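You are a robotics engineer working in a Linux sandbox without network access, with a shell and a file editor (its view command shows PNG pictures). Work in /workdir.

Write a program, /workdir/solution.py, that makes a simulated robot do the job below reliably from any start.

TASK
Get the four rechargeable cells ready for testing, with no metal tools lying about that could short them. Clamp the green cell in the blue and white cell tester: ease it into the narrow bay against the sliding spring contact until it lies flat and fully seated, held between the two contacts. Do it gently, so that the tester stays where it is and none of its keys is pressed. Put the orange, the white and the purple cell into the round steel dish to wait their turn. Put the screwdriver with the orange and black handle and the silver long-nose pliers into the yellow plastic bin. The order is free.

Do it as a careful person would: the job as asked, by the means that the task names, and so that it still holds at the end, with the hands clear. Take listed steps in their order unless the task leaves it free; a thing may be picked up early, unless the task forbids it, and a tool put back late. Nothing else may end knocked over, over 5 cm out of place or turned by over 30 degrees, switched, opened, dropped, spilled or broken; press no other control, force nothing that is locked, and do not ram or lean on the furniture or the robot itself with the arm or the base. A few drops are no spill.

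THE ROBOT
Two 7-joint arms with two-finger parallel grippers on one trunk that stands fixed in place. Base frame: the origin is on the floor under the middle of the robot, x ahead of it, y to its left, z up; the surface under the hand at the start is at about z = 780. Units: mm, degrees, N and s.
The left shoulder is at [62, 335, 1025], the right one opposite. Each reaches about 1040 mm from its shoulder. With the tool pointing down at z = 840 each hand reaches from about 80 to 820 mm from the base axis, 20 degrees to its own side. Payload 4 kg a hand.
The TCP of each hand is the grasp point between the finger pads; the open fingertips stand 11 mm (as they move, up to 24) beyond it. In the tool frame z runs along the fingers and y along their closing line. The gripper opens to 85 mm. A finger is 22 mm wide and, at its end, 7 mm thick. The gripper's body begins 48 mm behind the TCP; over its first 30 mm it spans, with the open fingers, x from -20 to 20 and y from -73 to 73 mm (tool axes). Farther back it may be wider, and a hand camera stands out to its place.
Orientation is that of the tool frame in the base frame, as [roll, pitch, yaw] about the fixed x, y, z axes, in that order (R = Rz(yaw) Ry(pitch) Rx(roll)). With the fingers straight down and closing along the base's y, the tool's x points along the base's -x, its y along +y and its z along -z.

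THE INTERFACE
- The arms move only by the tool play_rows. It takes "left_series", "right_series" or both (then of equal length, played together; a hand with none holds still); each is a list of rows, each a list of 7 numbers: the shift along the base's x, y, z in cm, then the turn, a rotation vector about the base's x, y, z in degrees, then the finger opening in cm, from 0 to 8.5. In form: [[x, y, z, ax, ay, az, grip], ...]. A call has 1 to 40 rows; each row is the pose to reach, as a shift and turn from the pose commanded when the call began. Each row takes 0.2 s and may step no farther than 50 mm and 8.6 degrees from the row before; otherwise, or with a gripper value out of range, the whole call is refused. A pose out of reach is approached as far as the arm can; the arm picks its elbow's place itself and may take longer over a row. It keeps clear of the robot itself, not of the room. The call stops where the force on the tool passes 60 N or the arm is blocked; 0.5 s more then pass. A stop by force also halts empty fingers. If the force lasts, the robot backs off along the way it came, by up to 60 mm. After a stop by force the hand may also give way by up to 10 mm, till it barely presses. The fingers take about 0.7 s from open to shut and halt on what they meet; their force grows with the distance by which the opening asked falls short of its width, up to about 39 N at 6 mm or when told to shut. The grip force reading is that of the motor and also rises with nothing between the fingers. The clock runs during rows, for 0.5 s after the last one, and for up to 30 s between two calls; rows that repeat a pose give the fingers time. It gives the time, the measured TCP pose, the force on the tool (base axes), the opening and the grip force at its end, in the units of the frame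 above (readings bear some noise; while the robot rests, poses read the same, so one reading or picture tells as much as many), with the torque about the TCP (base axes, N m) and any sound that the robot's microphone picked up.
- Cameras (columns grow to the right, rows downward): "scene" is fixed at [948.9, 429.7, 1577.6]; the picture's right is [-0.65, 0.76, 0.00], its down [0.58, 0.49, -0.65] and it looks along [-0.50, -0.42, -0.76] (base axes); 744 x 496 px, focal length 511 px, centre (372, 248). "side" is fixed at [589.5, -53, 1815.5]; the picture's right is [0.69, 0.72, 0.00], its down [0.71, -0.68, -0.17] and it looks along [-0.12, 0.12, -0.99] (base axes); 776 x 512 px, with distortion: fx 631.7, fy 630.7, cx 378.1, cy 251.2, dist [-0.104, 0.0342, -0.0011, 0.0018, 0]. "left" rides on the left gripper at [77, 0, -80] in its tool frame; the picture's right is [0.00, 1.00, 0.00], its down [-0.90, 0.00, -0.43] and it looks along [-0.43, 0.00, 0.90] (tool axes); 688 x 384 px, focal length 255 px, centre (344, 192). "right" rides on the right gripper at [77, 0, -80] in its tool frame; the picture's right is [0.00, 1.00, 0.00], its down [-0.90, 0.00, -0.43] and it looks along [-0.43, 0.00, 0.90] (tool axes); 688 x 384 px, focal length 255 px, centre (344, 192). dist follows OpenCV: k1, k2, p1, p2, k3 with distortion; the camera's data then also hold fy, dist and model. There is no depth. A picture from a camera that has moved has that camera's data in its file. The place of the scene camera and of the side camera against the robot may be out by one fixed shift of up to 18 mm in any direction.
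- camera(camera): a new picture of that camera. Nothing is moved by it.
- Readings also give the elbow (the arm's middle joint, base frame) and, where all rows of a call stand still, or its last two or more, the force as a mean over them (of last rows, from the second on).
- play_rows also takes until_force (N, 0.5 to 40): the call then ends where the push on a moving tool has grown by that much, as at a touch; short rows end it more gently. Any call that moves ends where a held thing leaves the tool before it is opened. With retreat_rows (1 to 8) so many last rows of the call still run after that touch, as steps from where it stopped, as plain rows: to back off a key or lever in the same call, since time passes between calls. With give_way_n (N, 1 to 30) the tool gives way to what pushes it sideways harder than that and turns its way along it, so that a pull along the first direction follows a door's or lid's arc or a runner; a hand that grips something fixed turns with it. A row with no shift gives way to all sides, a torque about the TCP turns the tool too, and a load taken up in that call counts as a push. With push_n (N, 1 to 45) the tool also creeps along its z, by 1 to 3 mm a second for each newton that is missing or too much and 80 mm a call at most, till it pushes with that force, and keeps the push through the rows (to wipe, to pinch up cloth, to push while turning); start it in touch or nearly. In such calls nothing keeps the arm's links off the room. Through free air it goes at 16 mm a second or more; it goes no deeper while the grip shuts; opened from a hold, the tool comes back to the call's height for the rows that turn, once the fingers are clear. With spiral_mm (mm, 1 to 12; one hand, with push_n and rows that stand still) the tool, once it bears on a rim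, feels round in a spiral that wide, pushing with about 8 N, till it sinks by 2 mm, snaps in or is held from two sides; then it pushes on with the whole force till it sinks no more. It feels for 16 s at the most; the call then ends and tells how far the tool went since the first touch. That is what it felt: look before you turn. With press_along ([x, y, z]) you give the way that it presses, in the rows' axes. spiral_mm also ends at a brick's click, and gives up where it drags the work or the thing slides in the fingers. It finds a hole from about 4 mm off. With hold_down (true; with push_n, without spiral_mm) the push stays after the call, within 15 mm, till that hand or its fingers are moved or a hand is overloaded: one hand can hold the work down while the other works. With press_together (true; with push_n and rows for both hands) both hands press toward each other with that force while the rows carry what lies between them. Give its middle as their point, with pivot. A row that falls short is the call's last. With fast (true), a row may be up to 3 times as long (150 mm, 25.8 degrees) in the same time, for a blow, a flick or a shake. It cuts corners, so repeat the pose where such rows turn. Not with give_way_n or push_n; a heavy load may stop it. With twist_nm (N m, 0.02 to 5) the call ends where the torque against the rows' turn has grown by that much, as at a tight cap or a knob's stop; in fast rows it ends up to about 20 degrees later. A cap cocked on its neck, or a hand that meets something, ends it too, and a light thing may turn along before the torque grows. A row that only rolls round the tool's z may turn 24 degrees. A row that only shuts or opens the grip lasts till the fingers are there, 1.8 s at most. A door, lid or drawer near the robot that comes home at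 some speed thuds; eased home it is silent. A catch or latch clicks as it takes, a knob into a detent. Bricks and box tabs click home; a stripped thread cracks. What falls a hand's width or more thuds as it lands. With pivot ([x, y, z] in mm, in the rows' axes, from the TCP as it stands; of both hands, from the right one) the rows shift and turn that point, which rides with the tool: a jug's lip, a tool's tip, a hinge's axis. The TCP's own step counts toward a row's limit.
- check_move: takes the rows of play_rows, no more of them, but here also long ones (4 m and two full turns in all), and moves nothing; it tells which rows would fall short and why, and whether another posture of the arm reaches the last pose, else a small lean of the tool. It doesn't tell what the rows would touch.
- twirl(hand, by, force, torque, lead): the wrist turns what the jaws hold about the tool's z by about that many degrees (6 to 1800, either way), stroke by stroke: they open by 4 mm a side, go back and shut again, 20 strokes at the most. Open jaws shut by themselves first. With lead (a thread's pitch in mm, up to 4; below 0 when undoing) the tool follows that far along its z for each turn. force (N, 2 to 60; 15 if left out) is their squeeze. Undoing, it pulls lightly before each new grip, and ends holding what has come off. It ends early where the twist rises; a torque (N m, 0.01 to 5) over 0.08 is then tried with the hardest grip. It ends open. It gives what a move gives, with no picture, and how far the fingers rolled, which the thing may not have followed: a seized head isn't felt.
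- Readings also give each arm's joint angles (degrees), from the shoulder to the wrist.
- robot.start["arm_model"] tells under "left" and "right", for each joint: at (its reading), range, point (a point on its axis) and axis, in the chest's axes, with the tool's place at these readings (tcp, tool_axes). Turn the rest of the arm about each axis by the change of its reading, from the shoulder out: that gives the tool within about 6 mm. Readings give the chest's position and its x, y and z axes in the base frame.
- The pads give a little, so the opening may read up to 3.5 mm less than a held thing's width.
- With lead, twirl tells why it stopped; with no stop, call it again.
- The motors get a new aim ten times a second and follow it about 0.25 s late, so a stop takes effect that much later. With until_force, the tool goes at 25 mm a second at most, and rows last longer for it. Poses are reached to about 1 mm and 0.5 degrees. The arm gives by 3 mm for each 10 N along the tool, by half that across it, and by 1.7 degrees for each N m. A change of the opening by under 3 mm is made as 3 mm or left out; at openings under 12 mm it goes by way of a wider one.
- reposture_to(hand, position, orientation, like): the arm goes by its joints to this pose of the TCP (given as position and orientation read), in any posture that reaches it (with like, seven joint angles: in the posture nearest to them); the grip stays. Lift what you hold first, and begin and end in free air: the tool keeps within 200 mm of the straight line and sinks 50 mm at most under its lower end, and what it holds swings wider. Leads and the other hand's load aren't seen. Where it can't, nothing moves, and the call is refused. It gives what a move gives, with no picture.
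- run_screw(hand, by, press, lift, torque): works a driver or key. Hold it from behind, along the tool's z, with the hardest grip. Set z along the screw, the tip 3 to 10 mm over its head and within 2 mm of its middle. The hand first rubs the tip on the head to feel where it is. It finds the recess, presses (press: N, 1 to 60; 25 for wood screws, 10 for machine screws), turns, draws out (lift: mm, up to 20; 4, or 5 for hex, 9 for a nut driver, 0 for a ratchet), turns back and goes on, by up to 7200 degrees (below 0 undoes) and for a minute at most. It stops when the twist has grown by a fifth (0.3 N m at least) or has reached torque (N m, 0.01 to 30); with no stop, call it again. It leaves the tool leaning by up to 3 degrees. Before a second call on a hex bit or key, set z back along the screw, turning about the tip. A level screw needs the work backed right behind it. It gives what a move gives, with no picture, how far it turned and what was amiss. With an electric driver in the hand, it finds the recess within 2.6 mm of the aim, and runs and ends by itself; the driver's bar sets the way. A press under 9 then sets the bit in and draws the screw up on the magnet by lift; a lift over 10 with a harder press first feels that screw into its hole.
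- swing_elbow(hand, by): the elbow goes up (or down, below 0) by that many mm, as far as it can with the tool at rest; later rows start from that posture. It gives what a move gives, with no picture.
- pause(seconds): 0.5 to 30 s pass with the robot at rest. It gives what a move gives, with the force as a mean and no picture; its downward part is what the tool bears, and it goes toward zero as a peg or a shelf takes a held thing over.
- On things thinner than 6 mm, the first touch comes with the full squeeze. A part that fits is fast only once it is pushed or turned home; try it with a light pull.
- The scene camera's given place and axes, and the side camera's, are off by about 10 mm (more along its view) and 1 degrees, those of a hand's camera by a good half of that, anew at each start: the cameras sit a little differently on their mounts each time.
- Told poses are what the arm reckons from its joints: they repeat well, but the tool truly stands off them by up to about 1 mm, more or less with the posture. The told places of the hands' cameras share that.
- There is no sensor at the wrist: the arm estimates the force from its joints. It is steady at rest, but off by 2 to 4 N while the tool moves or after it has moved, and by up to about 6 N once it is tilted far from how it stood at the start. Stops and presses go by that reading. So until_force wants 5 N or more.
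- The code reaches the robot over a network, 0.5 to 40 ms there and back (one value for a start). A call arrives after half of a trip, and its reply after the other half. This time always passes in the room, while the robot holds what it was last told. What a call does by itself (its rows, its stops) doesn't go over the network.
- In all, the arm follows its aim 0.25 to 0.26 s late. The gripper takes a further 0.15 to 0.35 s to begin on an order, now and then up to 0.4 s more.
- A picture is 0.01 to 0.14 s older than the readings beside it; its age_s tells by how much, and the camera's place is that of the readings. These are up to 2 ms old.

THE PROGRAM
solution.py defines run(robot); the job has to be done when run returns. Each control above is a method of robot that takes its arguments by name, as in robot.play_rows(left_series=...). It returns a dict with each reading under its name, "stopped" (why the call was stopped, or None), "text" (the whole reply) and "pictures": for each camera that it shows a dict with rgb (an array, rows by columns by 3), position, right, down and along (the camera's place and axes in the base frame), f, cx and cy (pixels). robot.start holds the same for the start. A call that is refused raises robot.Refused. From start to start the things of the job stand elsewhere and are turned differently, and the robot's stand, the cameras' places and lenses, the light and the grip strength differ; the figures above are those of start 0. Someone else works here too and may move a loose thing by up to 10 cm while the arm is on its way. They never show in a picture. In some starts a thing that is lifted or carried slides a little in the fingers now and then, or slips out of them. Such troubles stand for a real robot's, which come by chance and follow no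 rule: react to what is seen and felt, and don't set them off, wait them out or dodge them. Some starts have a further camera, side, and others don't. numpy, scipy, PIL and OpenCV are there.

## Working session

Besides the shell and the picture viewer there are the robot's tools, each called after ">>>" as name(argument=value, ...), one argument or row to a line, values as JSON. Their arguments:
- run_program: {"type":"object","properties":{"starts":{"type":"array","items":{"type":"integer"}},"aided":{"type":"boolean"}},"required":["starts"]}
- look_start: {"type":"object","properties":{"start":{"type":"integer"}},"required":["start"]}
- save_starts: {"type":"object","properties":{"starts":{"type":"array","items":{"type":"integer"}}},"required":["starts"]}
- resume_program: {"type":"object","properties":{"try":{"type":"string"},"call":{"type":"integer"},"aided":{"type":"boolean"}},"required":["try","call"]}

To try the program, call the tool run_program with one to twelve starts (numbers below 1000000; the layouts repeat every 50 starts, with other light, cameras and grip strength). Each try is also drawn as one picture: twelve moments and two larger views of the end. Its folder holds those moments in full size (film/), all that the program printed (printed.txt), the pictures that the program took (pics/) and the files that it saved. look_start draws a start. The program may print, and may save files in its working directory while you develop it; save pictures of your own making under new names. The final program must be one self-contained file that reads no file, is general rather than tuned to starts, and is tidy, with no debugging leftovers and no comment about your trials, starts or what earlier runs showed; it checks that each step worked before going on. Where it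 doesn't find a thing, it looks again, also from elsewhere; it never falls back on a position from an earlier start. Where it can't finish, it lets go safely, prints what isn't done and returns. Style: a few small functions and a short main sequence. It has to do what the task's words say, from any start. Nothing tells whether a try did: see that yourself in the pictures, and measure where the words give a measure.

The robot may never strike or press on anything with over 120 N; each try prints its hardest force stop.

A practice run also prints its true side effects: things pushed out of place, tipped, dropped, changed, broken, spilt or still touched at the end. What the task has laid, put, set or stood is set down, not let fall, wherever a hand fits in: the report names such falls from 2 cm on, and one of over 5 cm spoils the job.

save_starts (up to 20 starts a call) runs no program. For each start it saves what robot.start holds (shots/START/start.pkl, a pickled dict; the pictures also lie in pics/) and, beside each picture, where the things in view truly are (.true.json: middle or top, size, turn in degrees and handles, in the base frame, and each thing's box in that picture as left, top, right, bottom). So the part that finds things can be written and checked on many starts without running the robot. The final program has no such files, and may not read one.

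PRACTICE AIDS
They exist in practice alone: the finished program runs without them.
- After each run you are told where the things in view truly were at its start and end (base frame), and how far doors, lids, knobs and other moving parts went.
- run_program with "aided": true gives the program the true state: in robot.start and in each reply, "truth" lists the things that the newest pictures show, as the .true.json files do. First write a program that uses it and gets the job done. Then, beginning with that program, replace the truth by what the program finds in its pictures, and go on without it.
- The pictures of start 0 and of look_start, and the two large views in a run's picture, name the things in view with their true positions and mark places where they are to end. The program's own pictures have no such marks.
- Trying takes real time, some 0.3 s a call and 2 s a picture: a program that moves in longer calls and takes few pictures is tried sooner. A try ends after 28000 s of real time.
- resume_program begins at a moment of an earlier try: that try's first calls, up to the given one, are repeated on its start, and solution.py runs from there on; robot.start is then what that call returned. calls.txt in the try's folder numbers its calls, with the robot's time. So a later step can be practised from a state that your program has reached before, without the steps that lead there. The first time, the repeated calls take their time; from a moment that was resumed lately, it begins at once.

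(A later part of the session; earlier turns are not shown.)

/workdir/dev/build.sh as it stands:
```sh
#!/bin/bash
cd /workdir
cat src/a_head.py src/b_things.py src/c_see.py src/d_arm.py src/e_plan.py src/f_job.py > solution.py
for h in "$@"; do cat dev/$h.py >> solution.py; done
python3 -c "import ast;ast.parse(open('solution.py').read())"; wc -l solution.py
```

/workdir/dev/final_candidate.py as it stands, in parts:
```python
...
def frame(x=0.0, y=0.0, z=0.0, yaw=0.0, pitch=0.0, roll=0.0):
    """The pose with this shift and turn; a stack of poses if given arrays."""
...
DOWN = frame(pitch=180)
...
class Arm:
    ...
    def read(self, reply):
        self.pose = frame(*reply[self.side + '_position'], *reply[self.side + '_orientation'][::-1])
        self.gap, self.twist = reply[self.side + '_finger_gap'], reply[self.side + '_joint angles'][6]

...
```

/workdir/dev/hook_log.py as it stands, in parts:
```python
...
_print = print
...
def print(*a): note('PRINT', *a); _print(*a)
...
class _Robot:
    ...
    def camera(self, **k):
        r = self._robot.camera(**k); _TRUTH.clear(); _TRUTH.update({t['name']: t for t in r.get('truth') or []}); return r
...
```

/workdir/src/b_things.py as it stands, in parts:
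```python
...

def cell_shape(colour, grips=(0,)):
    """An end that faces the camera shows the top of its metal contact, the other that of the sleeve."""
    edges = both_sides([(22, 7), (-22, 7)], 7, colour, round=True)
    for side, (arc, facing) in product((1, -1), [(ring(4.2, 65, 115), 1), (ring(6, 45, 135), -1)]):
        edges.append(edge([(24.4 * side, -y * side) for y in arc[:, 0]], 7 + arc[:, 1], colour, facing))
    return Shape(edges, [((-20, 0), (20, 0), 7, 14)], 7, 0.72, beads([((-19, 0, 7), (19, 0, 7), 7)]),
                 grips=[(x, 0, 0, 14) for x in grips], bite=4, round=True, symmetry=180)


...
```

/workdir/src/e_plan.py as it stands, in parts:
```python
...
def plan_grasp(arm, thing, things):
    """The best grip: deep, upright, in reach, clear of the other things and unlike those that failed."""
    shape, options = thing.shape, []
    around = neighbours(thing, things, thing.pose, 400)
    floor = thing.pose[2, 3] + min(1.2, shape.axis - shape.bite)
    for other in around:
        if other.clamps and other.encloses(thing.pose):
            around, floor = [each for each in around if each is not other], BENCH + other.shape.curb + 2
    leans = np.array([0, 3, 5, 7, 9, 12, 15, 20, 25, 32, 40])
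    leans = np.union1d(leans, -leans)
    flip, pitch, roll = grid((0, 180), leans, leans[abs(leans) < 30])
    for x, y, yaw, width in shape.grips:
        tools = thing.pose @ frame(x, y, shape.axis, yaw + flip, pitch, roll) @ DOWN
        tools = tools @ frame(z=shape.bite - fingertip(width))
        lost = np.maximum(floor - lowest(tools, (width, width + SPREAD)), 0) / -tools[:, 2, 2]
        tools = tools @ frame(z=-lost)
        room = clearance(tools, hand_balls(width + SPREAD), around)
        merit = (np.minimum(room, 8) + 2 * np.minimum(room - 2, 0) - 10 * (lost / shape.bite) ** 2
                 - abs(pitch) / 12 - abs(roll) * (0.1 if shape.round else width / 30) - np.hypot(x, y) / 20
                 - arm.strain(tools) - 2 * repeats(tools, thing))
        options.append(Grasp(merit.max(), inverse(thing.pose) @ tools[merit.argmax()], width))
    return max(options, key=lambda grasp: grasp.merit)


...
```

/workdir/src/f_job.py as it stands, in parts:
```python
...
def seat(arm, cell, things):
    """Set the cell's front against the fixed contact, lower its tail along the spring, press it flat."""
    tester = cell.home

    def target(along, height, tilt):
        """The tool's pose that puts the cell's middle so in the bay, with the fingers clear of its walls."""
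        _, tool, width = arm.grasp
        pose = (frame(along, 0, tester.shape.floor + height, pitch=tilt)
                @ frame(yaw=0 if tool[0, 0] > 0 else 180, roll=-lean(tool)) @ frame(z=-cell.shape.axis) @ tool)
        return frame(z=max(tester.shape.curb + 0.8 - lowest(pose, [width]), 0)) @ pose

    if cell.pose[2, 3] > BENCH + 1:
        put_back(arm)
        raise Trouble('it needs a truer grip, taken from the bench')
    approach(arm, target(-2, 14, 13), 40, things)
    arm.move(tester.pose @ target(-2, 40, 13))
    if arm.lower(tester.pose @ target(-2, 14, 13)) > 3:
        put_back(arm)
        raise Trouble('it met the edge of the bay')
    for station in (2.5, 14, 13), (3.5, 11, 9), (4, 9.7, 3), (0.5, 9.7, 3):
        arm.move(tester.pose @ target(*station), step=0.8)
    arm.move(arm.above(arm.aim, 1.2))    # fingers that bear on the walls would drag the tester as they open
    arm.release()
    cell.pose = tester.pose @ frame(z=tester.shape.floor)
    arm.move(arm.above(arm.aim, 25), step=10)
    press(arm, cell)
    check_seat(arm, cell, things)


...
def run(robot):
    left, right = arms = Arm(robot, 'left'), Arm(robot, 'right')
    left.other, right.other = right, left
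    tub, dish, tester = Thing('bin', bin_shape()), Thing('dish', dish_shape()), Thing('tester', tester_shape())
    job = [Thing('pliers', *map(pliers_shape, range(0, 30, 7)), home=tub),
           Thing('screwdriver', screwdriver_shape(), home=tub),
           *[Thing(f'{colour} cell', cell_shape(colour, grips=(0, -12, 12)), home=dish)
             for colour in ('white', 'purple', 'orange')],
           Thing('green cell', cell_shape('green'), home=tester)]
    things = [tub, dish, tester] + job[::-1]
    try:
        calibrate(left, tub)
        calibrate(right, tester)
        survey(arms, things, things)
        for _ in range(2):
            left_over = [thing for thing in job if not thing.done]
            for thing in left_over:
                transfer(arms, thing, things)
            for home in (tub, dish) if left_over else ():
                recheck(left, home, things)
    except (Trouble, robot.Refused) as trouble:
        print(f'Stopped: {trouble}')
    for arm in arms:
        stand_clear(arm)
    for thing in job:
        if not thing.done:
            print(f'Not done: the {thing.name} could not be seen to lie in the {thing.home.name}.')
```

>>> run_program(
  starts=[49],
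  aided=true,
)

```text
start 49: the program ran to its end; ended at 1036 s after 781 calls; force stops 0; side effects: none; picture: runs/049_start49/film.png
truly, at the start (base frame, mm): green rechargeable cell middle [339.0, -31.0, 787.0], turned -41.0 degrees; cell tester bay top [464.0, -207.0, 798.0], turned -78.0 degrees; orange rechargeable cell middle [369.0, -145.0, 787.0], turned -25.0 degrees; steel parts dish middle [627.0, 143.0, 801.0], turned -178.0 degrees; white rechargeable cell middle [650.0, -150.0, 787.0], turned -90.0 degrees; purple rechargeable cell middle [459.0, -117.0, 787.0], turned 97.0 degrees; cross screwdriver middle [521.0, -49.0, 795.0], turned 174.0 degrees; hardware bin middle [385.0, 115.0, 842.0], turned -90.0 degrees; long-nose pliers middle [747.0, -44.0, 783.0], turned -78.0 degrees; inlet wire middle [364.0, -343.0, 817.0]; mains fan rotor middle [323.0, -303.0, 800.0], turned to -0.0 degrees (shut 0.0, open 360.0); earth wire middle [375.0, -333.0, 806.0]; tester off button middle [458.0, -229.0, 800.0], slid to -0.0 (shut 0.0, open 2.0); shielding bag with spare parts middle [406.0, -229.0, 786.0], turned -90.0 degrees; tester zero button middle [470.0, -226.0, 800.0], slid to -0.0 (shut 0.0, open 2.0); brown live wire middle [362.0, -346.0, 806.0]
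truly, at the end (base frame, mm): green rechargeable cell middle [574.0, -112.0, 787.0], turned -78.0 degrees; cell tester bay top [456.0, -202.0, 798.0], turned -76.0 degrees; orange rechargeable cell middle [369.0, -145.0, 787.0], turned -25.0 degrees; steel parts dish middle [627.0, 143.0, 801.0], turned -178.0 degrees; white rechargeable cell middle [650.0, -150.0, 787.0], turned -90.0 degrees; purple rechargeable cell middle [459.0, -117.0, 787.0], turned 97.0 degrees; cross screwdriver middle [521.0, -49.0, 795.0], turned 174.0 degrees; hardware bin middle [385.0, 115.0, 842.0], turned -90.0 degrees; long-nose pliers middle [747.0, -44.0, 783.0], turned -78.0 degrees; blue and white cell tester middle [498.0, -202.0, 795.0], turned -87.0 degrees; tester on button middle [502.0, -213.0, 800.0], slid to -0.0 (shut 0.0, open 2.0); tester test button middle [488.0, -216.0, 800.0], slid to -0.0 (shut 0.0, open 2.0); lid middle [621.0, -246.0, 806.0], turned -90.0 degrees; tester hold button middle [475.0, -218.0, 800.0], slid to -0.0 (shut 0.0, open 2.0); flux tub middle [621.0, -246.0, 794.0], turned -90.0 degrees; tester zero button middle [463.0, -220.0, 800.0], slid to -0.0 (shut 0.0, open 2.0)
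truly, parts that move: mains fan rotor turns from 0 (shut) to 360 (open) degrees: -0 at the start, -0 to -0 on the way, -0 at the end; tester off button slides from 0 (shut) to 2 (open) mm: -0 at the start, -0 to -0 on the way, -0 at the end; tester zero button slides from 0 (shut) to 2 (open) mm: -0 at the start, -0 to -0 on the way, -0 at the end; tester hold button slides from 0 (shut) to 2 (open) mm: -0 at the start, -0 to -0 on the way, -0 at the end; tester test button slides from 0 (shut) to 2 (open) mm: -0 at the start, -0 to -0 on the way, -0 at the end; tester on button slides from 0 (shut) to 2 (open) mm: -0 at the start, -0 to -0 on the way, -0 at the end; tester spring contact slides from 0 (shut) to 4 (open) mm: -0 at the start, -0 to 1.2 on the way, -0 at the end; pliers handle turns from 0 (shut) to 28 (open) degrees: -0 at the start, -0 to -0 on the way, -0 at the end
S gx-10 gp12 off-1 pol0 OK 9 Z [-0.3, 0.3, 0.6, 0.6] P [5, 5] shift [-1 -1] g -0.0
S gx-10 gp6 off2.5 pol0 OK 9 Z [0.5, -0.1, 0.2, 0.4] P [5, 6] shift [3 0] g 0.0
S gx-10 gp-12 off-2.5 pol0 OK 10 Z [0.3, 0.9, 0.6, 0.7] P [4, 5] shift [-2 -1] g 0.0
S gx-10 gp6 off-1 pol0 OK 9 Z [-0.0, 2.3, 0.3, 0.4] P [5, 5] shift [-1  0] g 0.0
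S gx-10 gp0 off2.5 pol0 OK 8 Z [-0.1, 4.2, 0.4, 0.4] P [6, 4] shift [3 0] g 0.0
S gx-10 gp0 off-3 pol0 FAIL 10 Z [-0.0, 4.0, 4.7, 4.7] P [15, 22] shift [-1  0] g 0.0
S gx-10 gp12 off2 pol0 OK 10 Z [0.5, 2.4, 0.5, 0.8] P [5, 6] shift [2 1] g -0.0
S gx-10 gp12 off-2.5 pol0 OK 10 Z [0.2, 0.7, 0.6, 0.7] P [5, 5] shift [-1  0] g -0.0
S gx-10 gp-6 off1 pol0 OK 10 Z [0.0, 3.5, 0.3, 0.5] P [5, 5] shift [1 0] g 0.0
S gx-10 gp6 off0 pol0 OK 8 Z [-0.1, 0.6, 0.2, 0.5] P [5, 6] shift [1 0] g 0.0
S gx-10 gp12 off-1 pol1 OK 10 Z [0.4, 0.5, 0.7, 0.5] P [7, 6] shift [-2  0] g -0.0
S gx-10 gp6 off2.5 pol1 OK 9 Z [0.3, 0.2, 0.2, 0.5] P [6, 7] shift [ 3 -1] g 0.0
S gx-10 gp-12 off-2.5 pol1 OK 10 Z [-0.5, 1.0, 0.9, 1.0] P [7, 5] shift [-3  0] g 0.0
S gx-10 gp6 off-1 pol1 OK 9 Z [0.2, 0.2, 0.6, 0.4] P [6, 6] shift [-1  0] g 0.0
S gx-10 gp0 off2.5 pol1 OK 8 Z [-0.0, 0.2, 0.3, 0.4] P [6, 6] shift [2 1] g 0.0
S gx-10 gp0 off-3 pol1 OK 8 Z [0.2, 0.2, 0.2, 0.4] P [6, 6] shift [-2 -1] g 0.0
S gx-10 gp12 off2 pol1 OK 10 Z [0.3, 0.1, 0.8, 0.6] P [5, 7] shift [2 1] g -0.0
S gx-10 gp12 off-2.5 pol1 OK 9 Z [0.1, 0.3, 0.7, 0.7] P [5, 6] shift [-3  1] g -0.0
S gx-10 gp-6 off1 pol1 OK 9 Z [0.3, 0.7, 0.5, 0.7] P [6, 7] shift [1 0] g 0.0
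S gx-10 gp6 off0 pol1 OK 8 Z [-0.4, 0.3, 0.5, 0.2] P [6, 7] shift [0 1] g 0.0
```

```bash
cd /workdir; cp -r src src_v1; python3 - <<'EOF'
def sub(p,a,b):
    s=open(p).read(); assert s.count(a)==1,(p,a); open(p,'w').write(s.replace(a,b))
sub('src/e_plan.py',"""        tools = thing.pose @ frame(x, y, shape.axis, yaw + flip, pitch, roll) @ DOWN
""","""        along = np.where(flip == shape.symmetry, -x, x)    # like ends are gripped alike
        tools = thing.pose @ frame(along, y, shape.axis, yaw + flip, pitch, roll) @ DOWN
""")
sub('src/f_job.py',"cell_shape('green'), home","cell_shape('green', grips=(10,)), home")
sub('src/f_job.py',"(2.5, 14, 13), (3.5, 11, 9), (4, 9.7, 3), (0.5, 9.7, 3):","(2, 14, 13), (2.5, 10.5, 8), (3, 9.4, 2), (0.5, 9.4, 2):")
sub('src/f_job.py','''    """Set the cell's front against the fixed contact, lower its tail along the spring, press it flat."""
''','''    """Set the cell's front against the fixed contact, lower its tail along the spring, press it flat.

    The cell is held near its tail, so that the spring cannot lever it round in the fingers.
    """
''')
sub('src/f_job.py',"grips=(0, -12, 12)","grips=(0, -12, 12)")
sub('src/b_things.py',"def cell_shape(colour, grips=(0,)):","def cell_shape(colour, grips):")
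EOF
cat > dev/hook_exp6.py <<'EOF'

# ======== seat recovery experiment
_OFF = [5.5, 5.5]
_approach0 = approach
def approach(arm, *a):
    _approach0(arm, *a); off = _OFF.pop(0) if _OFF else 0; t = arm.grasp.tool
    _print('attempt with offset', off, np.round(t[:3, 3], 1), round(t[0, 0], 2)); arm.grasp = arm.grasp._replace(tool=frame(x=-off * np.sign(t[0, 0])) @ t)
_transfer1 = transfer
def transfer(arms, thing, *a):
    if thing.name != 'green cell': thing.done = True; return
    _transfer1(arms, thing, *a)
def recheck(*a): pass
_cs0 = check_seat
def check_seat(arm, cell, things):
    _cs0(arm, cell, things); _print('  seat', cell.done, _TRUTH.get('green rechargeable cell', {}).get('centre'), _TRUTH.get('cell tester bay', {}).get('top'))
EOF
dev/build.sh tr hook_log hook_exp6; grep -n "cell_shape(" src/*.py | cut -c1-140
```

```text
1115 solution.py
src/b_things.py:48:def cell_shape(colour, grips):
src/f_job.py:257:           *[Thing(f'{colour} cell', cell_shape(colour, grips=(0, -12, 12)), home=dish)
src/f_job.py:259:           Thing('green cell', cell_shape('green', grips=(10,)), home=tester)]
```

>>> run_program(
  starts=[149,82,111],
  aided=true,
)

```text
start 149: the program ran to its end; ended at 359 s after 150 calls; force stops 0; side effects: none; picture: runs/050_start149/film.png
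truly, at the start (base frame, mm): green rechargeable cell middle [339.0, -31.0, 787.0], turned -42.0 degrees; cell tester bay top [464.0, -207.0, 798.0], turned -78.0 degrees; orange rechargeable cell middle [369.0, -145.0, 787.0], turned -26.0 degrees; steel parts dish middle [627.0, 143.0, 801.0], turned -178.0 degrees; white rechargeable cell middle [650.0, -150.0, 787.0], turned -90.0 degrees; purple rechargeable cell middle [459.0, -117.0, 787.0], turned 97.0 degrees; cross screwdriver middle [521.0, -49.0, 795.0], turned 174.0 degrees; hardware bin middle [385.0, 115.0, 842.0], turned -90.0 degrees; long-nose pliers middle [747.0, -44.0, 783.0], turned -78.0 degrees; inlet wire middle [364.0, -343.0, 817.0]; earth wire middle [375.0, -333.0, 806.0]; brown live wire middle [362.0, -346.0, 806.0]; tester off button middle [458.0, -229.0, 800.0], slid to -0.0 (shut 0.0, open 2.0); mains fan rotor middle [323.0, -303.0, 800.0], turned to -0.0 degrees (shut 0.0, open 360.0); tester zero button middle [470.0, -226.0, 800.0], slid to -0.0 (shut 0.0, open 2.0); tester hold button middle [482.0, -225.0, 800.0], slid to -0.0 (shut 0.0, open 2.0)
truly, at the end (base frame, mm): green rechargeable cell middle [464.0, -206.0, 805.0], turned 102.0 degrees; cell tester bay top [463.0, -207.0, 798.0], turned -78.0 degrees; orange rechargeable cell middle [369.0, -145.0, 787.0], turned -26.0 degrees; steel parts dish middle [627.0, 143.0, 801.0], turned -178.0 degrees; white rechargeable cell middle [650.0, -150.0, 787.0], turned -90.0 degrees; purple rechargeable cell middle [459.0, -117.0, 787.0], turned 97.0 degrees; cross screwdriver middle [521.0, -49.0, 795.0], turned 174.0 degrees; hardware bin middle [385.0, 115.0, 842.0], turned -90.0 degrees; long-nose pliers middle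 [747.0, -44.0, 783.0], turned -78.0 degrees; black link wire middle [320.0, -556.0, 846.0]; red link wire middle [328.0, -560.0, 849.0]; red link wire middle [331.0, -549.0, 846.0]; black link wire middle [334.0, -561.0, 839.0]; yellow control board middle [273.0, -550.0, 815.0], turned -90.0 degrees; sensor wire middle [397.0, -482.0, 835.0]; fan wire middle [366.0, -580.0, 839.0]
truly, parts that move: tester off button slides from 0 (shut) to 2 (open) mm: -0 at the start, -0 to -0 on the way, -0 at the end; mains fan rotor turns from 0 (shut) to 360 (open) degrees: -0 at the start, -0 to -0 on the way, -0 at the end; tester zero button slides from 0 (shut) to 2 (open) mm: -0 at the start, -0 to -0 on the way, -0 at the end; tester hold button slides from 0 (shut) to 2 (open) mm: -0 at the start, -0 to -0 on the way, -0 at the end; pliers handle turns from 0 (shut) to 28 (open) degrees: -0 at the start, -0 to -0 on the way, -0 at the end; tester test button slides from 0 (shut) to 2 (open) mm: -0 at the start, -0 to -0 on the way, -0 at the end; tester on button slides from 0 (shut) to 2 (open) mm: -0 at the start, -0 to -0 on the way, -0 at the end; tester spring contact slides from 0 (shut) to 4 (open) mm: -0 at the start, -0 to 0.8 on the way, 0.4 at the end
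attempt with offset 5.5 [12.5  0.  27.3] -0.99
  seat False [463.0, -207.0, 810.0] [464.0, -207.0, 798.0]
green cell: it needs a truer grip, taken from the bench
attempt with offset 5.5 [10.   3.3 27.6] -1.0
  seat True [464.0, -206.0, 805.0] [463.0, -207.0, 798.0]

start 82: the program ran to its end; ended at 492 s after 213 calls; force stops 0; side effects: none; picture: runs/050_start82/film.png
truly, at the start (base frame, mm): green rechargeable cell middle [330.0, 60.0, 787.0], turned -90.0 degrees; cell tester bay top [464.0, -107.0, 798.0], turned -78.0 degrees; orange rechargeable cell middle [310.0, -30.0, 787.0], turned -90.0 degrees; steel parts dish middle [620.0, 225.0, 801.0], turned 162.0 degrees; white rechargeable cell middle [638.0, -56.0, 787.0], turned -11.0 degrees; purple rechargeable cell middle [440.0, -2.0, 787.0], turned 5.0 degrees; cross screwdriver middle [561.0, 74.0, 795.0], turned -170.0 degrees; hardware bin middle [385.0, 215.0, 842.0], turned -90.0 degrees; long-nose pliers middle [760.0, 140.0, 783.0], turned 0.0 degrees; inlet wire middle [364.0, -243.0, 817.0]; mains fan rotor middle [323.0, -203.0, 800.0], turned to -0.0 degrees (shut 0.0, open 360.0); earth wire middle [375.0, -233.0, 806.0]; brown live wire middle [362.0, -246.0, 806.0]; shielding bag with spare parts middle [406.0, -130.0, 786.0], turned -90.0 degrees; tester hold button middle [482.0, -125.0, 800.0], slid to -0.0 (shut 0.0, open 2.0); tester test button middle [495.0, -123.0, 800.0], slid to -0.0 (shut 0.0, open 2.0)
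truly, at the end (base frame, mm): green rechargeable cell middle [463.0, -107.0, 805.0], turned 102.0 degrees; cell tester bay top [462.0, -108.0, 798.0], turned -78.0 degrees; orange rechargeable cell middle [310.0, -30.0, 787.0], turned -90.0 degrees; steel parts dish middle [620.0, 225.0, 801.0], turned 162.0 degrees; white rechargeable cell middle [638.0, -56.0, 787.0], turned -11.0 degrees; purple rechargeable cell middle [440.0, -2.0, 787.0], turned 5.0 degrees; cross screwdriver middle [561.0, 74.0, 795.0], turned -170.0 degrees; hardware bin middle [385.0, 215.0, 842.0], turned -90.0 degrees; long-nose pliers middle [760.0, 140.0, 783.0], turned 0.0 degrees; red link wire middle [328.0, -460.0, 849.0]; black link wire middle [320.0, -456.0, 846.0]; red link wire middle [331.0, -449.0, 846.0]; black link wire middle [334.0, -461.0, 839.0]; yellow control board middle [273.0, -450.0, 815.0], turned -90.0 degrees; fan wire middle [366.0, -480.0, 839.0]; red meter wire middle [375.0, -486.0, 835.0]
truly, parts that move: mains fan rotor turns from 0 (shut) to 360 (open) degrees: -0 at the start, -0 to -0 on the way, -0 at the end; tester hold button slides from 0 (shut) to 2 (open) mm: -0 at the start, -0 to -0 on the way, -0 at the end; tester test button slides from 0 (shut) to 2 (open) mm: -0 at the start, -0 to -0 on the way, -0 at the end; pliers handle turns from 0 (shut) to 28 (open) degrees: -0 at the start, -0 to -0 on the way, -0 at the end; alcohol spray trigger turns from 0 (shut) to 20 (open) degrees: -0 at the start, -0 to -0 on the way, -0 at the end; tester off button slides from 0 (shut) to 2 (open) mm: -0 at the start, -0 to -0 on the way, -0 at the end; tester on button slides from 0 (shut) to 2 (open) mm: -0 at the start, -0 to -0 on the way, -0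 at the end; tester zero button slides from 0 (shut) to 2 (open) mm: -0 at the start, -0 to -0 on the way, -0 at the end
attempt with offset 5.5 [10.   0.  27.5] -1.0
  seat False [464.0, -108.0, 810.0] [464.0, -107.0, 798.0]
green cell: it needs a truer grip, taken from the bench
attempt with offset 5.5 [-8.9  0.  27.5] 1.0
  seat False [463.0, -106.0, 810.0] [463.0, -107.0, 798.0]
green cell: it needs a truer grip, taken from the bench
attempt with offset 0 [ 6.8  0.  27.2] -0.99
  seat True [463.0, -107.0, 805.0] [462.0, -108.0, 798.0]

start 111: the program ran to its end; ended at 477 s after 213 calls; force stops 0; side effects: none; picture: runs/050_start111/film.png
truly, at the start (base frame, mm): green rechargeable cell middle [263.0, -72.0, 787.0], turned 7.0 degrees; cell tester bay top [414.0, -207.0, 798.0], turned -78.0 degrees; orange rechargeable cell middle [242.0, -138.0, 787.0], turned 51.0 degrees; steel parts dish middle [570.0, 110.0, 801.0], turned -90.0 degrees; white rechargeable cell middle [600.0, -150.0, 787.0], turned -90.0 degrees; purple rechargeable cell middle [425.0, -108.0, 787.0], turned 117.0 degrees; cross screwdriver middle [492.0, -6.0, 795.0], turned 2.0 degrees; hardware bin middle [335.0, 115.0, 842.0], turned -90.0 degrees; long-nose pliers middle [765.0, 166.0, 783.0], turned -78.0 degrees; shielding bag with spare parts middle [356.0, -230.0, 786.0], turned -90.0 degrees; inlet wire middle [314.0, -343.0, 817.0]; blue and white cell tester middle [455.0, -210.0, 795.0], turned -90.0 degrees; mains fan rotor middle [273.0, -303.0, 800.0], turned to -0.0 degrees (shut 0.0, open 360.0); earth wire middle [325.0, -333.0, 806.0]; black barrel plug middle [362.0, -275.0, 785.0], turned -92.0 degrees
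truly, at the end (base frame, mm): green rechargeable cell middle [414.0, -206.0, 805.0], turned 102.0 degrees; cell tester bay top [413.0, -207.0, 798.0], turned -78.0 degrees; orange rechargeable cell middle [242.0, -138.0, 787.0], turned 51.0 degrees; steel parts dish middle [570.0, 110.0, 801.0], turned -90.0 degrees; white rechargeable cell middle [600.0, -150.0, 787.0], turned -90.0 degrees; purple rechargeable cell middle [425.0, -108.0, 787.0], turned 117.0 degrees; cross screwdriver middle [492.0, -6.0, 795.0], turned 2.0 degrees; hardware bin middle [335.0, 115.0, 842.0], turned -90.0 degrees; long-nose pliers middle [765.0, 166.0, 783.0], turned -78.0 degrees; red link wire middle [278.0, -560.0, 849.0]; red link wire middle [281.0, -549.0, 846.0]; black link wire middle [270.0, -556.0, 846.0]; sensor wire middle [347.0, -482.0, 835.0]; black link wire middle [284.0, -561.0, 839.0]; fan wire middle [316.0, -580.0, 839.0]; red meter wire middle [325.0, -586.0, 835.0]
truly, parts that move: mains fan rotor turns from 0 (shut) to 360 (open) degrees: -0 at the start, -0 to -0 on the way, -0 at the end; pliers handle turns from 0 (shut) to 28 (open) degrees: -0 at the start, -0 to -0 on the way, -0 at the end; tester on button slides from 0 (shut) to 2 (open) mm: -0 at the start, -0 to -0 on the way, -0 at the end; tester off button slides from 0 (shut) to 2 (open) mm: -0 at the start, -0 to -0 on the way, -0 at the end; tester zero button slides from 0 (shut) to 2 (open) mm: -0 at the start, -0 to -0 on the way, -0 at the end; tester hold button slides from 0 (shut) to 2 (open) mm: -0 at the start, -0 to -0 on the way, -0 at the end; tester test button slides from 0 (shut) to 2 (open) mm: -0 at the start, -0 to -0 on the way, -0 at the end; alcohol spray trigger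 turns from 0 (shut) to 20 (open) degrees: -0 at the start, -0 to -0 on the way, -0 at the end
attempt with offset 5.5 [-10.    0.   27.5] 1.0
  seat False [414.0, -205.0, 810.0] [414.0, -207.0, 798.0]
green cell: it needs a truer grip, taken from the bench
attempt with offset 5.5 [ 7.5  0.  27.3] -0.99
  seat False [411.0, -207.0, 811.0] [414.0, -207.0, 798.0]
green cell: it needs a truer grip, taken from the bench
attempt with offset 0 [-10.   -3.3  27.6] 1.0
  seat True [414.0, -206.0, 805.0] [413.0, -207.0, 798.0]
```

```bash
cd /workdir; dev/build.sh; cp solution.py dev/final_candidate2.py; diff dev/final_candidate.py solution.py; awk 'length>120' solution.py | wc -l; grep -n -i -E "truth|pickle|open\(|debug" solution.py; md5sum solution.py; ls runs | sed 's/.*start//' | sort -n | uniq | tail -3
```

```text
1017 solution.py
166c166
< def cell_shape(colour, grips=(0,)):
---
> def cell_shape(colour, grips):
702c702,703
<         tools = thing.pose @ frame(x, y, shape.axis, yaw + flip, pitch, roll) @ DOWN
---
>         along = np.where(flip == shape.symmetry, -x, x)    # like ends are gripped alike
>         tools = thing.pose @ frame(along, y, shape.axis, yaw + flip, pitch, roll) @ DOWN
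869c870,873
<     """Set the cell's front against the fixed contact, lower its tail along the spring, press it flat."""
---
>     """Set the cell's front against the fixed contact, lower its tail along the spring, press it flat.
> 
>     The cell is held near its tail, so that the spring cannot lever it round in the fingers.
>     """
887c891
<     for station in (2.5, 14, 13), (3.5, 11, 9), (4, 9.7, 3), (0.5, 9.7, 3):
---
>     for station in (2, 14, 13), (2.5, 10.5, 8), (3, 9.4, 2), (0.5, 9.4, 2):
995c999
<            Thing('green cell', cell_shape('green'), home=tester)]
---
>            Thing('green cell', cell_shape('green', grips=(10,)), home=tester)]
0
06e0e41f601f3c64fa6fe83fd2201ab0  solution.py
124
132
149
```

>>> run_program(
  starts=[236,247,249,201,205,209],
)

```text
start 236: the program ran to its end; ended at 593 s after 231 calls; force stops 0; side effects: none; picture: runs/051_start236/film.png
truly, at the start (base frame, mm): green rechargeable cell middle [333.0, -28.0, 787.0], turned -49.0 degrees; cell tester bay top [464.0, -157.0, 798.0], turned -78.0 degrees; orange rechargeable cell middle [342.0, -90.0, 787.0], turned -77.0 degrees; steel parts dish middle [595.0, 154.0, 801.0], turned 87.0 degrees; white rechargeable cell middle [664.0, -101.0, 787.0], turned -73.0 degrees; purple rechargeable cell middle [453.0, -53.0, 787.0], turned -76.0 degrees; cross screwdriver middle [580.0, 10.0, 795.0], turned -10.0 degrees; hardware bin middle [363.0, 145.0, 842.0], turned 97.0 degrees; long-nose pliers middle [751.0, 55.0, 783.0], turned 19.0 degrees; inlet wire middle [364.0, -293.0, 817.0]; earth wire middle [375.0, -283.0, 806.0]; brown live wire middle [362.0, -296.0, 806.0]; tester off button middle [458.0, -179.0, 800.0], slid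 to -0.0 (shut 0.0, open 2.0); mains fan rotor middle [323.0, -253.0, 800.0], turned to -0.0 degrees (shut 0.0, open 360.0); tester zero button middle [470.0, -176.0, 800.0], slid to -0.0 (shut 0.0, open 2.0); tester hold button middle [482.0, -175.0, 800.0], slid to -0.0 (shut 0.0, open 2.0)
truly, at the end (base frame, mm): green rechargeable cell middle [465.0, -157.0, 805.0], turned -78.0 degrees; cell tester bay top [464.0, -157.0, 798.0], turned -78.0 degrees; orange rechargeable cell middle [589.0, 187.0, 801.0], turned 37.0 degrees; steel parts dish middle [595.0, 154.0, 801.0], turned 87.0 degrees; white rechargeable cell middle [579.0, 123.0, 801.0], turned -62.0 degrees; purple rechargeable cell middle [631.0, 158.0, 801.0], turned 138.0 degrees; cross screwdriver middle [363.0, 172.0, 800.0], turned 164.0 degrees; hardware bin middle [363.0, 145.0, 842.0], turned 97.0 degrees; long-nose pliers middle [348.0, 135.0, 787.0], turned -105.0 degrees; red link wire middle [328.0, -510.0, 849.0]; black link wire middle [320.0, -506.0, 846.0]; red link wire middle [331.0, -499.0, 846.0]; black link wire middle [334.0, -511.0, 839.0]; yellow control board middle [273.0, -500.0, 815.0], turned -90.0 degrees; fan wire middle [366.0, -530.0, 839.0]; sensor wire middle [397.0, -432.0, 835.0]
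truly, parts that move: tester off button slides from 0 (shut) to 2 (open) mm: -0 at the start, -0 to -0 on the way, -0 at the end; mains fan rotor turns from 0 (shut) to 360 (open) degrees: -0 at the start, -0 to -0 on the way, -0 at the end; tester zero button slides from 0 (shut) to 2 (open) mm: -0 at the start, -0 to -0 on the way, -0 at the end; tester hold button slides from 0 (shut) to 2 (open) mm: -0 at the start, -0 to -0 on the way, -0 at the end; pliers handle turns from 0 (shut) to 28 (open) degrees: -0 at the start, -0 to -0 on the way, -0 at the end; tester on button slides from 0 (shut) to 2 (open) mm: -0 at the start, -0 to -0 on the way, -0 at the end; tester test button slides from 0 (shut) to 2 (open) mm: -0 at the start, -0 to -0 on the way, -0 at the end; tester spring contact slides from 0 (shut) to 4 (open) mm: -0 at the start, -0 to 0.5 on the way, 0.5 at the end
pliers: the dish moved
pliers: the dish moved

start 247: the program ran to its end; ended at 525 s after 219 calls; force stops 0; side effects: none; picture: runs/051_start247/film.png
truly, at the start (base frame, mm): green rechargeable cell middle [308.0, -2.0, 787.0], turned -12.0 degrees; cell tester bay top [414.0, -157.0, 798.0], turned -78.0 degrees; orange rechargeable cell middle [272.0, -76.0, 787.0], turned 54.0 degrees; steel parts dish middle [570.0, 160.0, 801.0], turned -90.0 degrees; white rechargeable cell middle [595.0, -114.0, 787.0], turned -170.0 degrees; purple rechargeable cell middle [370.0, -60.0, 787.0], turned -90.0 degrees; cross screwdriver middle [530.0, 50.0, 795.0], turned -4.0 degrees; hardware bin middle [335.0, 165.0, 842.0], turned -90.0 degrees; long-nose pliers middle [729.0, 154.0, 783.0], turned -4.0 degrees; tester hold button middle [432.0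, -175.0, 800.0], slid to -0.0 (shut 0.0, open 2.0); tester test button middle [445.0, -173.0, 800.0], slid to -0.0 (shut 0.0, open 2.0); tester zero button middle [420.0, -176.0, 800.0], slid to -0.0 (shut 0.0, open 2.0); tester on button middle [459.0, -171.0, 800.0], slid to -0.0 (shut 0.0, open 2.0); tester off button middle [408.0, -179.0, 800.0], slid to -0.0 (shut 0.0, open 2.0); blue and white cell tester middle [455.0, -160.0, 795.0], turned -90.0 degrees; lid middle [571.0, -197.0, 806.0], turned -90.0 degrees
truly, at the end (base frame, mm): green rechargeable cell middle [415.0, -156.0, 805.0], turned -78.0 degrees; cell tester bay top [415.0, -157.0, 798.0], turned -79.0 degrees; orange rechargeable cell middle [573.0, 203.0, 801.0], turned 109.0 degrees; steel parts dish middle [570.0, 160.0, 801.0], turned -90.0 degrees; white rechargeable cell middle [599.0, 159.0, 801.0], turned -72.0 degrees; purple rechargeable cell middle [536.0, 156.0, 801.0], turned -132.0 degrees; cross screwdriver middle [334.0, 172.0, 807.0], turned 18.0 degrees; hardware bin middle [335.0, 165.0, 842.0], turned -90.0 degrees; long-nose pliers middle [350.0, 183.0, 787.0], turned 87.0 degrees; red link wire middle [278.0, -510.0, 849.0]; black link wire middle [270.0, -506.0, 846.0]; red link wire middle [281.0, -499.0, 846.0]; black link wire middle [284.0, -511.0, 839.0]; fan wire middle [316.0, -530.0, 839.0]; sensor wire middle [347.0, -432.0, 835.0]; red meter wire middle [325.0, -536.0, 835.0]
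truly, parts that move: tester hold button slides from 0 (shut) to 2 (open) mm: -0 at the start, -0 to -0 on the way, -0 at the end; tester test button slides from 0 (shut) to 2 (open) mm: -0 at the start, -0 to -0 on the way, -0 at the end; tester zero button slides from 0 (shut) to 2 (open) mm: -0 at the start, -0 to -0 on the way, -0 at the end; tester on button slides from 0 (shut) to 2 (open) mm: -0 at the start, -0 to -0 on the way, -0 at the end; tester off button slides from 0 (shut) to 2 (open) mm: -0 at the start, -0 to -0 on the way, -0 at the end; pliers handle turns from 0 (shut) to 28 (open) degrees: -0 at the start, -0 to 0.9 on the way, 0.9 at the end; alcohol spray trigger turns from 0 (shut) to 20 (open) degrees: -0 at the start, -0 to -0 on the way, -0 at the end; tester spring contact slides from 0 (shut) to 4 (open) mm: -0 at the start, -0 to 0.5 on the way, 0.5 at the end

start 249: the program ran to its end; ended at 561 s after 229 calls; force stops 0; side effects: none; picture: runs/051_start249/film.png
truly, at the start (base frame, mm): green rechargeable cell middle [339.0, -31.0, 787.0], turned -42.0 degrees; cell tester bay top [464.0, -207.0, 798.0], turned -78.0 degrees; orange rechargeable cell middle [369.0, -145.0, 787.0], turned -26.0 degrees; steel parts dish middle [627.0, 143.0, 801.0], turned -178.0 degrees; white rechargeable cell middle [650.0, -150.0, 787.0], turned -90.0 degrees; purple rechargeable cell middle [459.0, -117.0, 787.0], turned 97.0 degrees; cross screwdriver middle [521.0, -49.0, 795.0], turned 174.0 degrees; hardware bin middle [385.0, 115.0, 842.0], turned -90.0 degrees; long-nose pliers middle [747.0, -44.0, 783.0], turned -78.0 degrees; inlet wire middle [364.0, -343.0, 817.0]; earth wire middle [375.0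, -333.0, 806.0]; brown live wire middle [362.0, -346.0, 806.0]; mains fan rotor middle [323.0, -303.0, 800.0], turned to -0.0 degrees (shut 0.0, open 360.0); tester off button middle [458.0, -229.0, 800.0], slid to -0.0 (shut 0.0, open 2.0); tester zero button middle [470.0, -226.0, 800.0], slid to -0.0 (shut 0.0, open 2.0); tester hold button middle [482.0, -225.0, 800.0], slid to -0.0 (shut 0.0, open 2.0)
truly, at the end (base frame, mm): green rechargeable cell middle [468.0, -207.0, 805.0], turned -79.0 degrees; cell tester bay top [467.0, -206.0, 798.0], turned -79.0 degrees; orange rechargeable cell middle [651.0, 128.0, 801.0], turned 138.0 degrees; steel parts dish middle [627.0, 143.0, 801.0], turned -178.0 degrees; white rechargeable cell middle [602.0, 119.0, 801.0], turned -83.0 degrees; purple rechargeable cell middle [653.0, 170.0, 801.0], turned 98.0 degrees; cross screwdriver middle [385.0, 95.0, 806.0], turned -20.0 degrees; hardware bin middle [385.0, 115.0, 842.0], turned -90.0 degrees; long-nose pliers middle [361.0, 78.0, 787.0], turned -100.0 degrees; black link wire middle [320.0, -556.0, 846.0]; red link wire middle [328.0, -560.0, 849.0]; red link wire middle [331.0, -549.0, 846.0]; black link wire middle [334.0, -561.0, 839.0]; sensor wire middle [397.0, -482.0, 835.0]; yellow control board middle [273.0, -550.0, 815.0], turned -90.0 degrees; fan wire middle [366.0, -580.0, 839.0]
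truly, parts that move: mains fan rotor turns from 0 (shut) to 360 (open) degrees: -0 at the start, -0 to -0 on the way, -0 at the end; tester off button slides from 0 (shut) to 2 (open) mm: -0 at the start, -0 to -0 on the way, -0 at the end; tester zero button slides from 0 (shut) to 2 (open) mm: -0 at the start, -0 to -0 on the way, -0 at the end; tester hold button slides from 0 (shut) to 2 (open) mm: -0 at the start, -0 to -0 on the way, -0 at the end; pliers handle turns from 0 (shut) to 28 (open) degrees: -0 at the start, -0 to 0.5 on the way, 0.5 at the end; tester test button slides from 0 (shut) to 2 (open) mm: -0 at the start, -0 to -0 on the way, -0 at the end; tester on button slides from 0 (shut) to 2 (open) mm: -0 at the start, -0 to -0 on the way, -0 at the end; tester spring contact slides from 0 (shut) to 4 (open) mm: -0 at the start, -0 to 0.5 on the way, 0.5 at the end
pliers: the pliers moved
pliers: the pliers moved

start 201: the program ran to its end; ended at 524 s after 217 calls; force stops 0; side effects: none; picture: runs/051_start201/film.png
truly, at the start (base frame, mm): green rechargeable cell middle [359.0, 25.0, 787.0], turned 89.0 degrees; cell tester bay top [464.0, -157.0, 798.0], turned -78.0 degrees; orange rechargeable cell middle [321.0, -81.0, 787.0], turned 17.0 degrees; steel parts dish middle [614.0, 184.0, 801.0], turned 3.0 degrees; white rechargeable cell middle [621.0, -87.0, 787.0], turned -95.0 degrees; purple rechargeable cell middle [420.0, -60.0, 787.0], turned -90.0 degrees; cross screwdriver middle [528.0, 18.0, 795.0], turned -23.0 degrees; hardware bin middle [385.0, 165.0, 842.0], turned -90.0 degrees; long-nose pliers middle [763.0, 154.0, 783.0], turned 10.0 degrees; tester off button middle [458.0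, -179.0, 800.0], slid to -0.0 (shut 0.0, open 2.0); tester zero button middle [470.0, -176.0, 800.0], slid to -0.0 (shut 0.0, open 2.0); tester hold button middle [482.0, -175.0, 800.0], slid to -0.0 (shut 0.0, open 2.0); shielding bag with spare parts middle [406.0, -180.0, 786.0], turned -90.0 degrees; tester test button middle [495.0, -173.0, 800.0], slid to -0.0 (shut 0.0, open 2.0); inlet wire middle [364.0, -293.0, 817.0]; mains fan rotor middle [323.0, -253.0, 800.0], turned to -0.0 degrees (shut 0.0, open 360.0)
truly, at the end (base frame, mm): green rechargeable cell middle [463.0, -156.0, 805.0], turned 102.0 degrees; cell tester bay top [463.0, -157.0, 798.0], turned -78.0 degrees; orange rechargeable cell middle [638.0, 207.0, 801.0], turned 134.0 degrees; steel parts dish middle [614.0, 184.0, 801.0], turned 3.0 degrees; white rechargeable cell middle [594.0, 217.0, 801.0], turned -6.0 degrees; purple rechargeable cell middle [628.0, 155.0, 801.0], turned -6.0 degrees; cross screwdriver middle [381.0, 129.0, 799.0], turned -18.0 degrees; hardware bin middle [385.0, 165.0, 842.0], turned -90.0 degrees; long-nose pliers middle [397.0, 183.0, 787.0], turned 87.0 degrees; red link wire middle [328.0, -510.0, 849.0]; black link wire middle [320.0, -506.0, 846.0]; red link wire middle [331.0, -499.0, 846.0]; black link wire middle [334.0, -511.0, 839.0]; yellow control board middle [273.0, -500.0, 815.0], turned -90.0 degrees; fan wire middle [366.0, -530.0, 839.0]; sensor wire middle [397.0, -432.0, 835.0]
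truly, parts that move: tester off button slides from 0 (shut) to 2 (open) mm: -0 at the start, -0 to -0 on the way, -0 at the end; tester zero button slides from 0 (shut) to 2 (open) mm: -0 at the start, -0 to -0 on the way, -0 at the end; tester hold button slides from 0 (shut) to 2 (open) mm: -0 at the start, -0 to -0 on the way, -0 at the end; tester test button slides from 0 (shut) to 2 (open) mm: -0 at the start, -0 to -0 on the way, -0 at the end; mains fan rotor turns from 0 (shut) to 360 (open) degrees: -0 at the start, -0 to -0 on the way, -0 at the end; pliers handle turns from 0 (shut) to 28 (open) degrees: -0 at the start, -0 to -0 on the way, -0 at the end; tester on button slides from 0 (shut) to 2 (open) mm: -0 at the start, -0 to -0 on the way, -0 at the end; tester spring contact slides from 0 (shut) to 4 (open) mm: -0 at the start, -0 to 0.5 on the way, 0.5 at the end

start 205: the program ran to its end; ended at 585 s after 239 calls; force stops 0; side effects: none; picture: runs/051_start205/film.png
truly, at the start (base frame, mm): green rechargeable cell middle [292.0, -41.0, 787.0], turned 19.0 degrees; cell tester bay top [414.0, -207.0, 798.0], turned -78.0 degrees; orange rechargeable cell middle [288.0, -129.0, 787.0], turned 34.0 degrees; steel parts dish middle [570.0, 110.0, 801.0], turned -90.0 degrees; white rechargeable cell middle [580.0, -145.0, 787.0], turned -95.0 degrees; purple rechargeable cell middle [359.0, -103.0, 787.0], turned 140.0 degrees; cross screwdriver middle [541.0, -55.0, 795.0], turned 170.0 degrees; hardware bin middle [335.0, 115.0, 842.0], turned -90.0 degrees; long-nose pliers middle [705.0, 81.0, 783.0], turned -180.0 degrees; inlet wire middle [314.0, -343.0, 817.0]; tester off button middle [408.0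, -229.0, 800.0], slid to -0.0 (shut 0.0, open 2.0); tester zero button middle [420.0, -226.0, 800.0], slid to -0.0 (shut 0.0, open 2.0); tester hold button middle [432.0, -225.0, 800.0], slid to -0.0 (shut 0.0, open 2.0); earth wire middle [325.0, -333.0, 806.0]; tester test button middle [445.0, -223.0, 800.0], slid to -0.0 (shut 0.0, open 2.0); tester on button middle [459.0, -221.0, 800.0], slid to -0.0 (shut 0.0, open 2.0)
truly, at the end (base frame, mm): green rechargeable cell middle [414.0, -207.0, 805.0], turned 102.0 degrees; cell tester bay top [414.0, -208.0, 798.0], turned -78.0 degrees; orange rechargeable cell middle [546.0, 120.0, 801.0], turned 110.0 degrees; steel parts dish middle [570.0, 110.0, 801.0], turned -90.0 degrees; white rechargeable cell middle [595.0, 123.0, 801.0], turned 110.0 degrees; purple rechargeable cell middle [551.0, 78.0, 801.0], turned -70.0 degrees; cross screwdriver middle [336.0, 139.0, 805.0], turned 21.0 degrees; hardware bin middle [335.0, 115.0, 842.0], turned -90.0 degrees; long-nose pliers middle [309.0, 113.0, 787.0], turned -122.0 degrees; red link wire middle [278.0, -560.0, 849.0]; red link wire middle [281.0, -549.0, 846.0]; black link wire middle [270.0, -556.0, 846.0]; sensor wire middle [347.0, -482.0, 835.0]; black link wire middle [284.0, -561.0, 839.0]; fan wire middle [316.0, -580.0, 839.0]; red meter wire middle [325.0, -586.0, 835.0]
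truly, parts that move: tester off button slides from 0 (shut) to 2 (open) mm: -0 at the start, -0 to -0 on the way, -0 at the end; tester zero button slides from 0 (shut) to 2 (open) mm: -0 at the start, -0 to -0 on the way, -0 at the end; tester hold button slides from 0 (shut) to 2 (open) mm: -0 at the start, -0 to -0 on the way, -0 at the end; tester test button slides from 0 (shut) to 2 (open) mm: -0 at the start, -0 to -0 on the way, -0 at the end; tester on button slides from 0 (shut) to 2 (open) mm: -0 at the start, -0 to -0 on the way, -0 at the end; pliers handle turns from 0 (shut) to 28 (open) degrees: -0 at the start, -0 to -0 on the way, 0 at the end; alcohol spray trigger turns from 0 (shut) to 20 (open) degrees: -0 at the start, -0 to -0 on the way, -0 at the end; tester spring contact slides from 0 (shut) to 4 (open) mm: -0 at the start, -0 to 0.4 on the way, 0.4 at the end

start 209: the program ran to its end; ended at 579 s after 242 calls; force stops 0; side effects: none; picture: runs/051_start209/film.png
truly, at the start (base frame, mm): green rechargeable cell middle [280.0, -70.0, 787.0], turned 146.0 degrees; cell tester bay top [414.0, -207.0, 798.0], turned -78.0 degrees; orange rechargeable cell middle [244.0, -126.0, 787.0], turned 75.0 degrees; steel parts dish middle [554.0, 137.0, 801.0], turned 6.0 degrees; white rechargeable cell middle [578.0, -134.0, 787.0], turned -146.0 degrees; purple rechargeable cell middle [370.0, -101.0, 787.0], turned 91.0 degrees; cross screwdriver middle [497.0, -30.0, 795.0], turned -180.0 degrees; hardware bin middle [335.0, 115.0, 842.0], turned -90.0 degrees; long-nose pliers middle [776.0, 156.0, 783.0], turned 80.0 degrees; inlet wire middle [314.0, -343.0, 817.0]; tester off button middle [408.0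, -229.0, 800.0], slid to -0.0 (shut 0.0, open 2.0); tester zero button middle [420.0, -226.0, 800.0], slid to -0.0 (shut 0.0, open 2.0); earth wire middle [325.0, -333.0, 806.0]; tester hold button middle [432.0, -225.0, 800.0], slid to -0.0 (shut 0.0, open 2.0); mains fan rotor middle [273.0, -303.0, 800.0], turned to -0.0 degrees (shut 0.0, open 360.0); shielding bag with spare parts middle [356.0, -230.0, 786.0], turned -90.0 degrees
truly, at the end (base frame, mm): green rechargeable cell middle [415.0, -207.0, 805.0], turned 102.0 degrees; cell tester bay top [414.0, -207.0, 798.0], turned -78.0 degrees; orange rechargeable cell middle [539.0, 111.0, 801.0], turned 125.0 degrees; steel parts dish middle [554.0, 137.0, 801.0], turned 6.0 degrees; white rechargeable cell middle [593.0, 134.0, 801.0], turned -134.0 degrees; purple rechargeable cell middle [538.0, 173.0, 801.0], turned 66.0 degrees; cross screwdriver middle [336.0, 143.0, 800.0], turned 24.0 degrees; hardware bin middle [335.0, 115.0, 842.0], turned -90.0 degrees; long-nose pliers middle [350.0, 133.0, 787.0], turned 87.0 degrees; red link wire middle [278.0, -560.0, 849.0]; red link wire middle [281.0, -549.0, 846.0]; black link wire middle [270.0, -556.0, 846.0]; sensor wire middle [347.0, -482.0, 835.0]; black link wire middle [284.0, -561.0, 839.0]; fan wire middle [316.0, -580.0, 839.0]; red meter wire middle [325.0, -586.0, 835.0]
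truly, parts that move: tester off button slides from 0 (shut) to 2 (open) mm: -0 at the start, -0 to -0 on the way, -0 at the end; tester zero button slides from 0 (shut) to 2 (open) mm: -0 at the start, -0 to -0 on the way, -0 at the end; tester hold button slides from 0 (shut) to 2 (open) mm: -0 at the start, -0 to -0 on the way, -0 at the end; mains fan rotor turns from 0 (shut) to 360 (open) degrees: -0 at the start, -0 to -0 on the way, -0 at the end; pliers handle turns from 0 (shut) to 28 (open) degrees: -0 at the start, -0 to 0.1 on the way, 0 at the end; tester test button slides from 0 (shut) to 2 (open) mm: -0 at the start, -0 to -0 on the way, -0 at the end; tester on button slides from 0 (shut) to 2 (open) mm: -0 at the start, -0 to -0 on the way, -0 at the end; alcohol spray trigger turns from 0 (shut) to 20 (open) degrees: -0 at the start, -0 to -0 on the way, -0 at the end
pliers: the pliers moved
```

```bash
cd /workdir; sed -n '172,212p' runs/051_start249/calls.txt | awk '{printf "%s:%s:%s ", $1,$2,substr($4,1,3)}'; echo; cat > solution.py <<'EOF'
import numpy as np
def run(robot):
    s = robot.start
    print(s['time_s'], s['right_position'], s['right_orientation'], s['right_finger_gap'], s['right_force'])
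    r = robot.camera(camera='right')
    for t in r.get('truth') or []:
        if t['name'] in ('cell tester bay', 'green rechargeable cell'):
            print({k: v for k, v in t.items() if k in ('top', 'centre', 'yaw', 'tilt')})
EOF
ls runs/051_start249/pics/*.png | tail -12 | tr '\n' ' '
```

```text
172:437.1:cam 173:444.3:pla 174:444.4:cam 175:446.1:pla 176:448.2:pla 177:450.1:pla 178:451.4:pla 179:452.8:pla 180:453.9:pla 181:455.0:pla 182:455.0:cam 183:456.6:rep 184:456.6:cam 185:461.9:pla 186:461.9:cam 187:462.7:pla 188:464.3:pla 189:465.8:pla 190:467.6:pla 191:468.7:pla 192:470.0:pla 193:470.7:pla 194:472.4:pla 195:473.6:pla 196:475.3:pla 197:476.0:pla 198:478.1:pla 199:479.1:pla 200:479.8:pla 201:481.9:pla 202:482.8:pla 203:484.0:pla 204:485.1:pla 205:487.4:pla 206:492.1:rep 207:498.0:pla 208:498.0:cam 209:499.2:pla 210:500.5:pla 211:509.1:rep 212:515.0:pla 
runs/051_start249/pics/200_left.png runs/051_start249/pics/204_right.png runs/051_start249/pics/207_right.png runs/051_start249/pics/215_right.png runs/051_start249/pics/217_right.png runs/051_start249/pics/219_right.png runs/051_start249/pics/243_right.png runs/051_start249/pics/248_right.png runs/051_start249/pics/254_left.png runs/051_start249/pics/256_left.png runs/051_start249/pics/259_left.png runs/051_start249/pics/264_left.png 
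```

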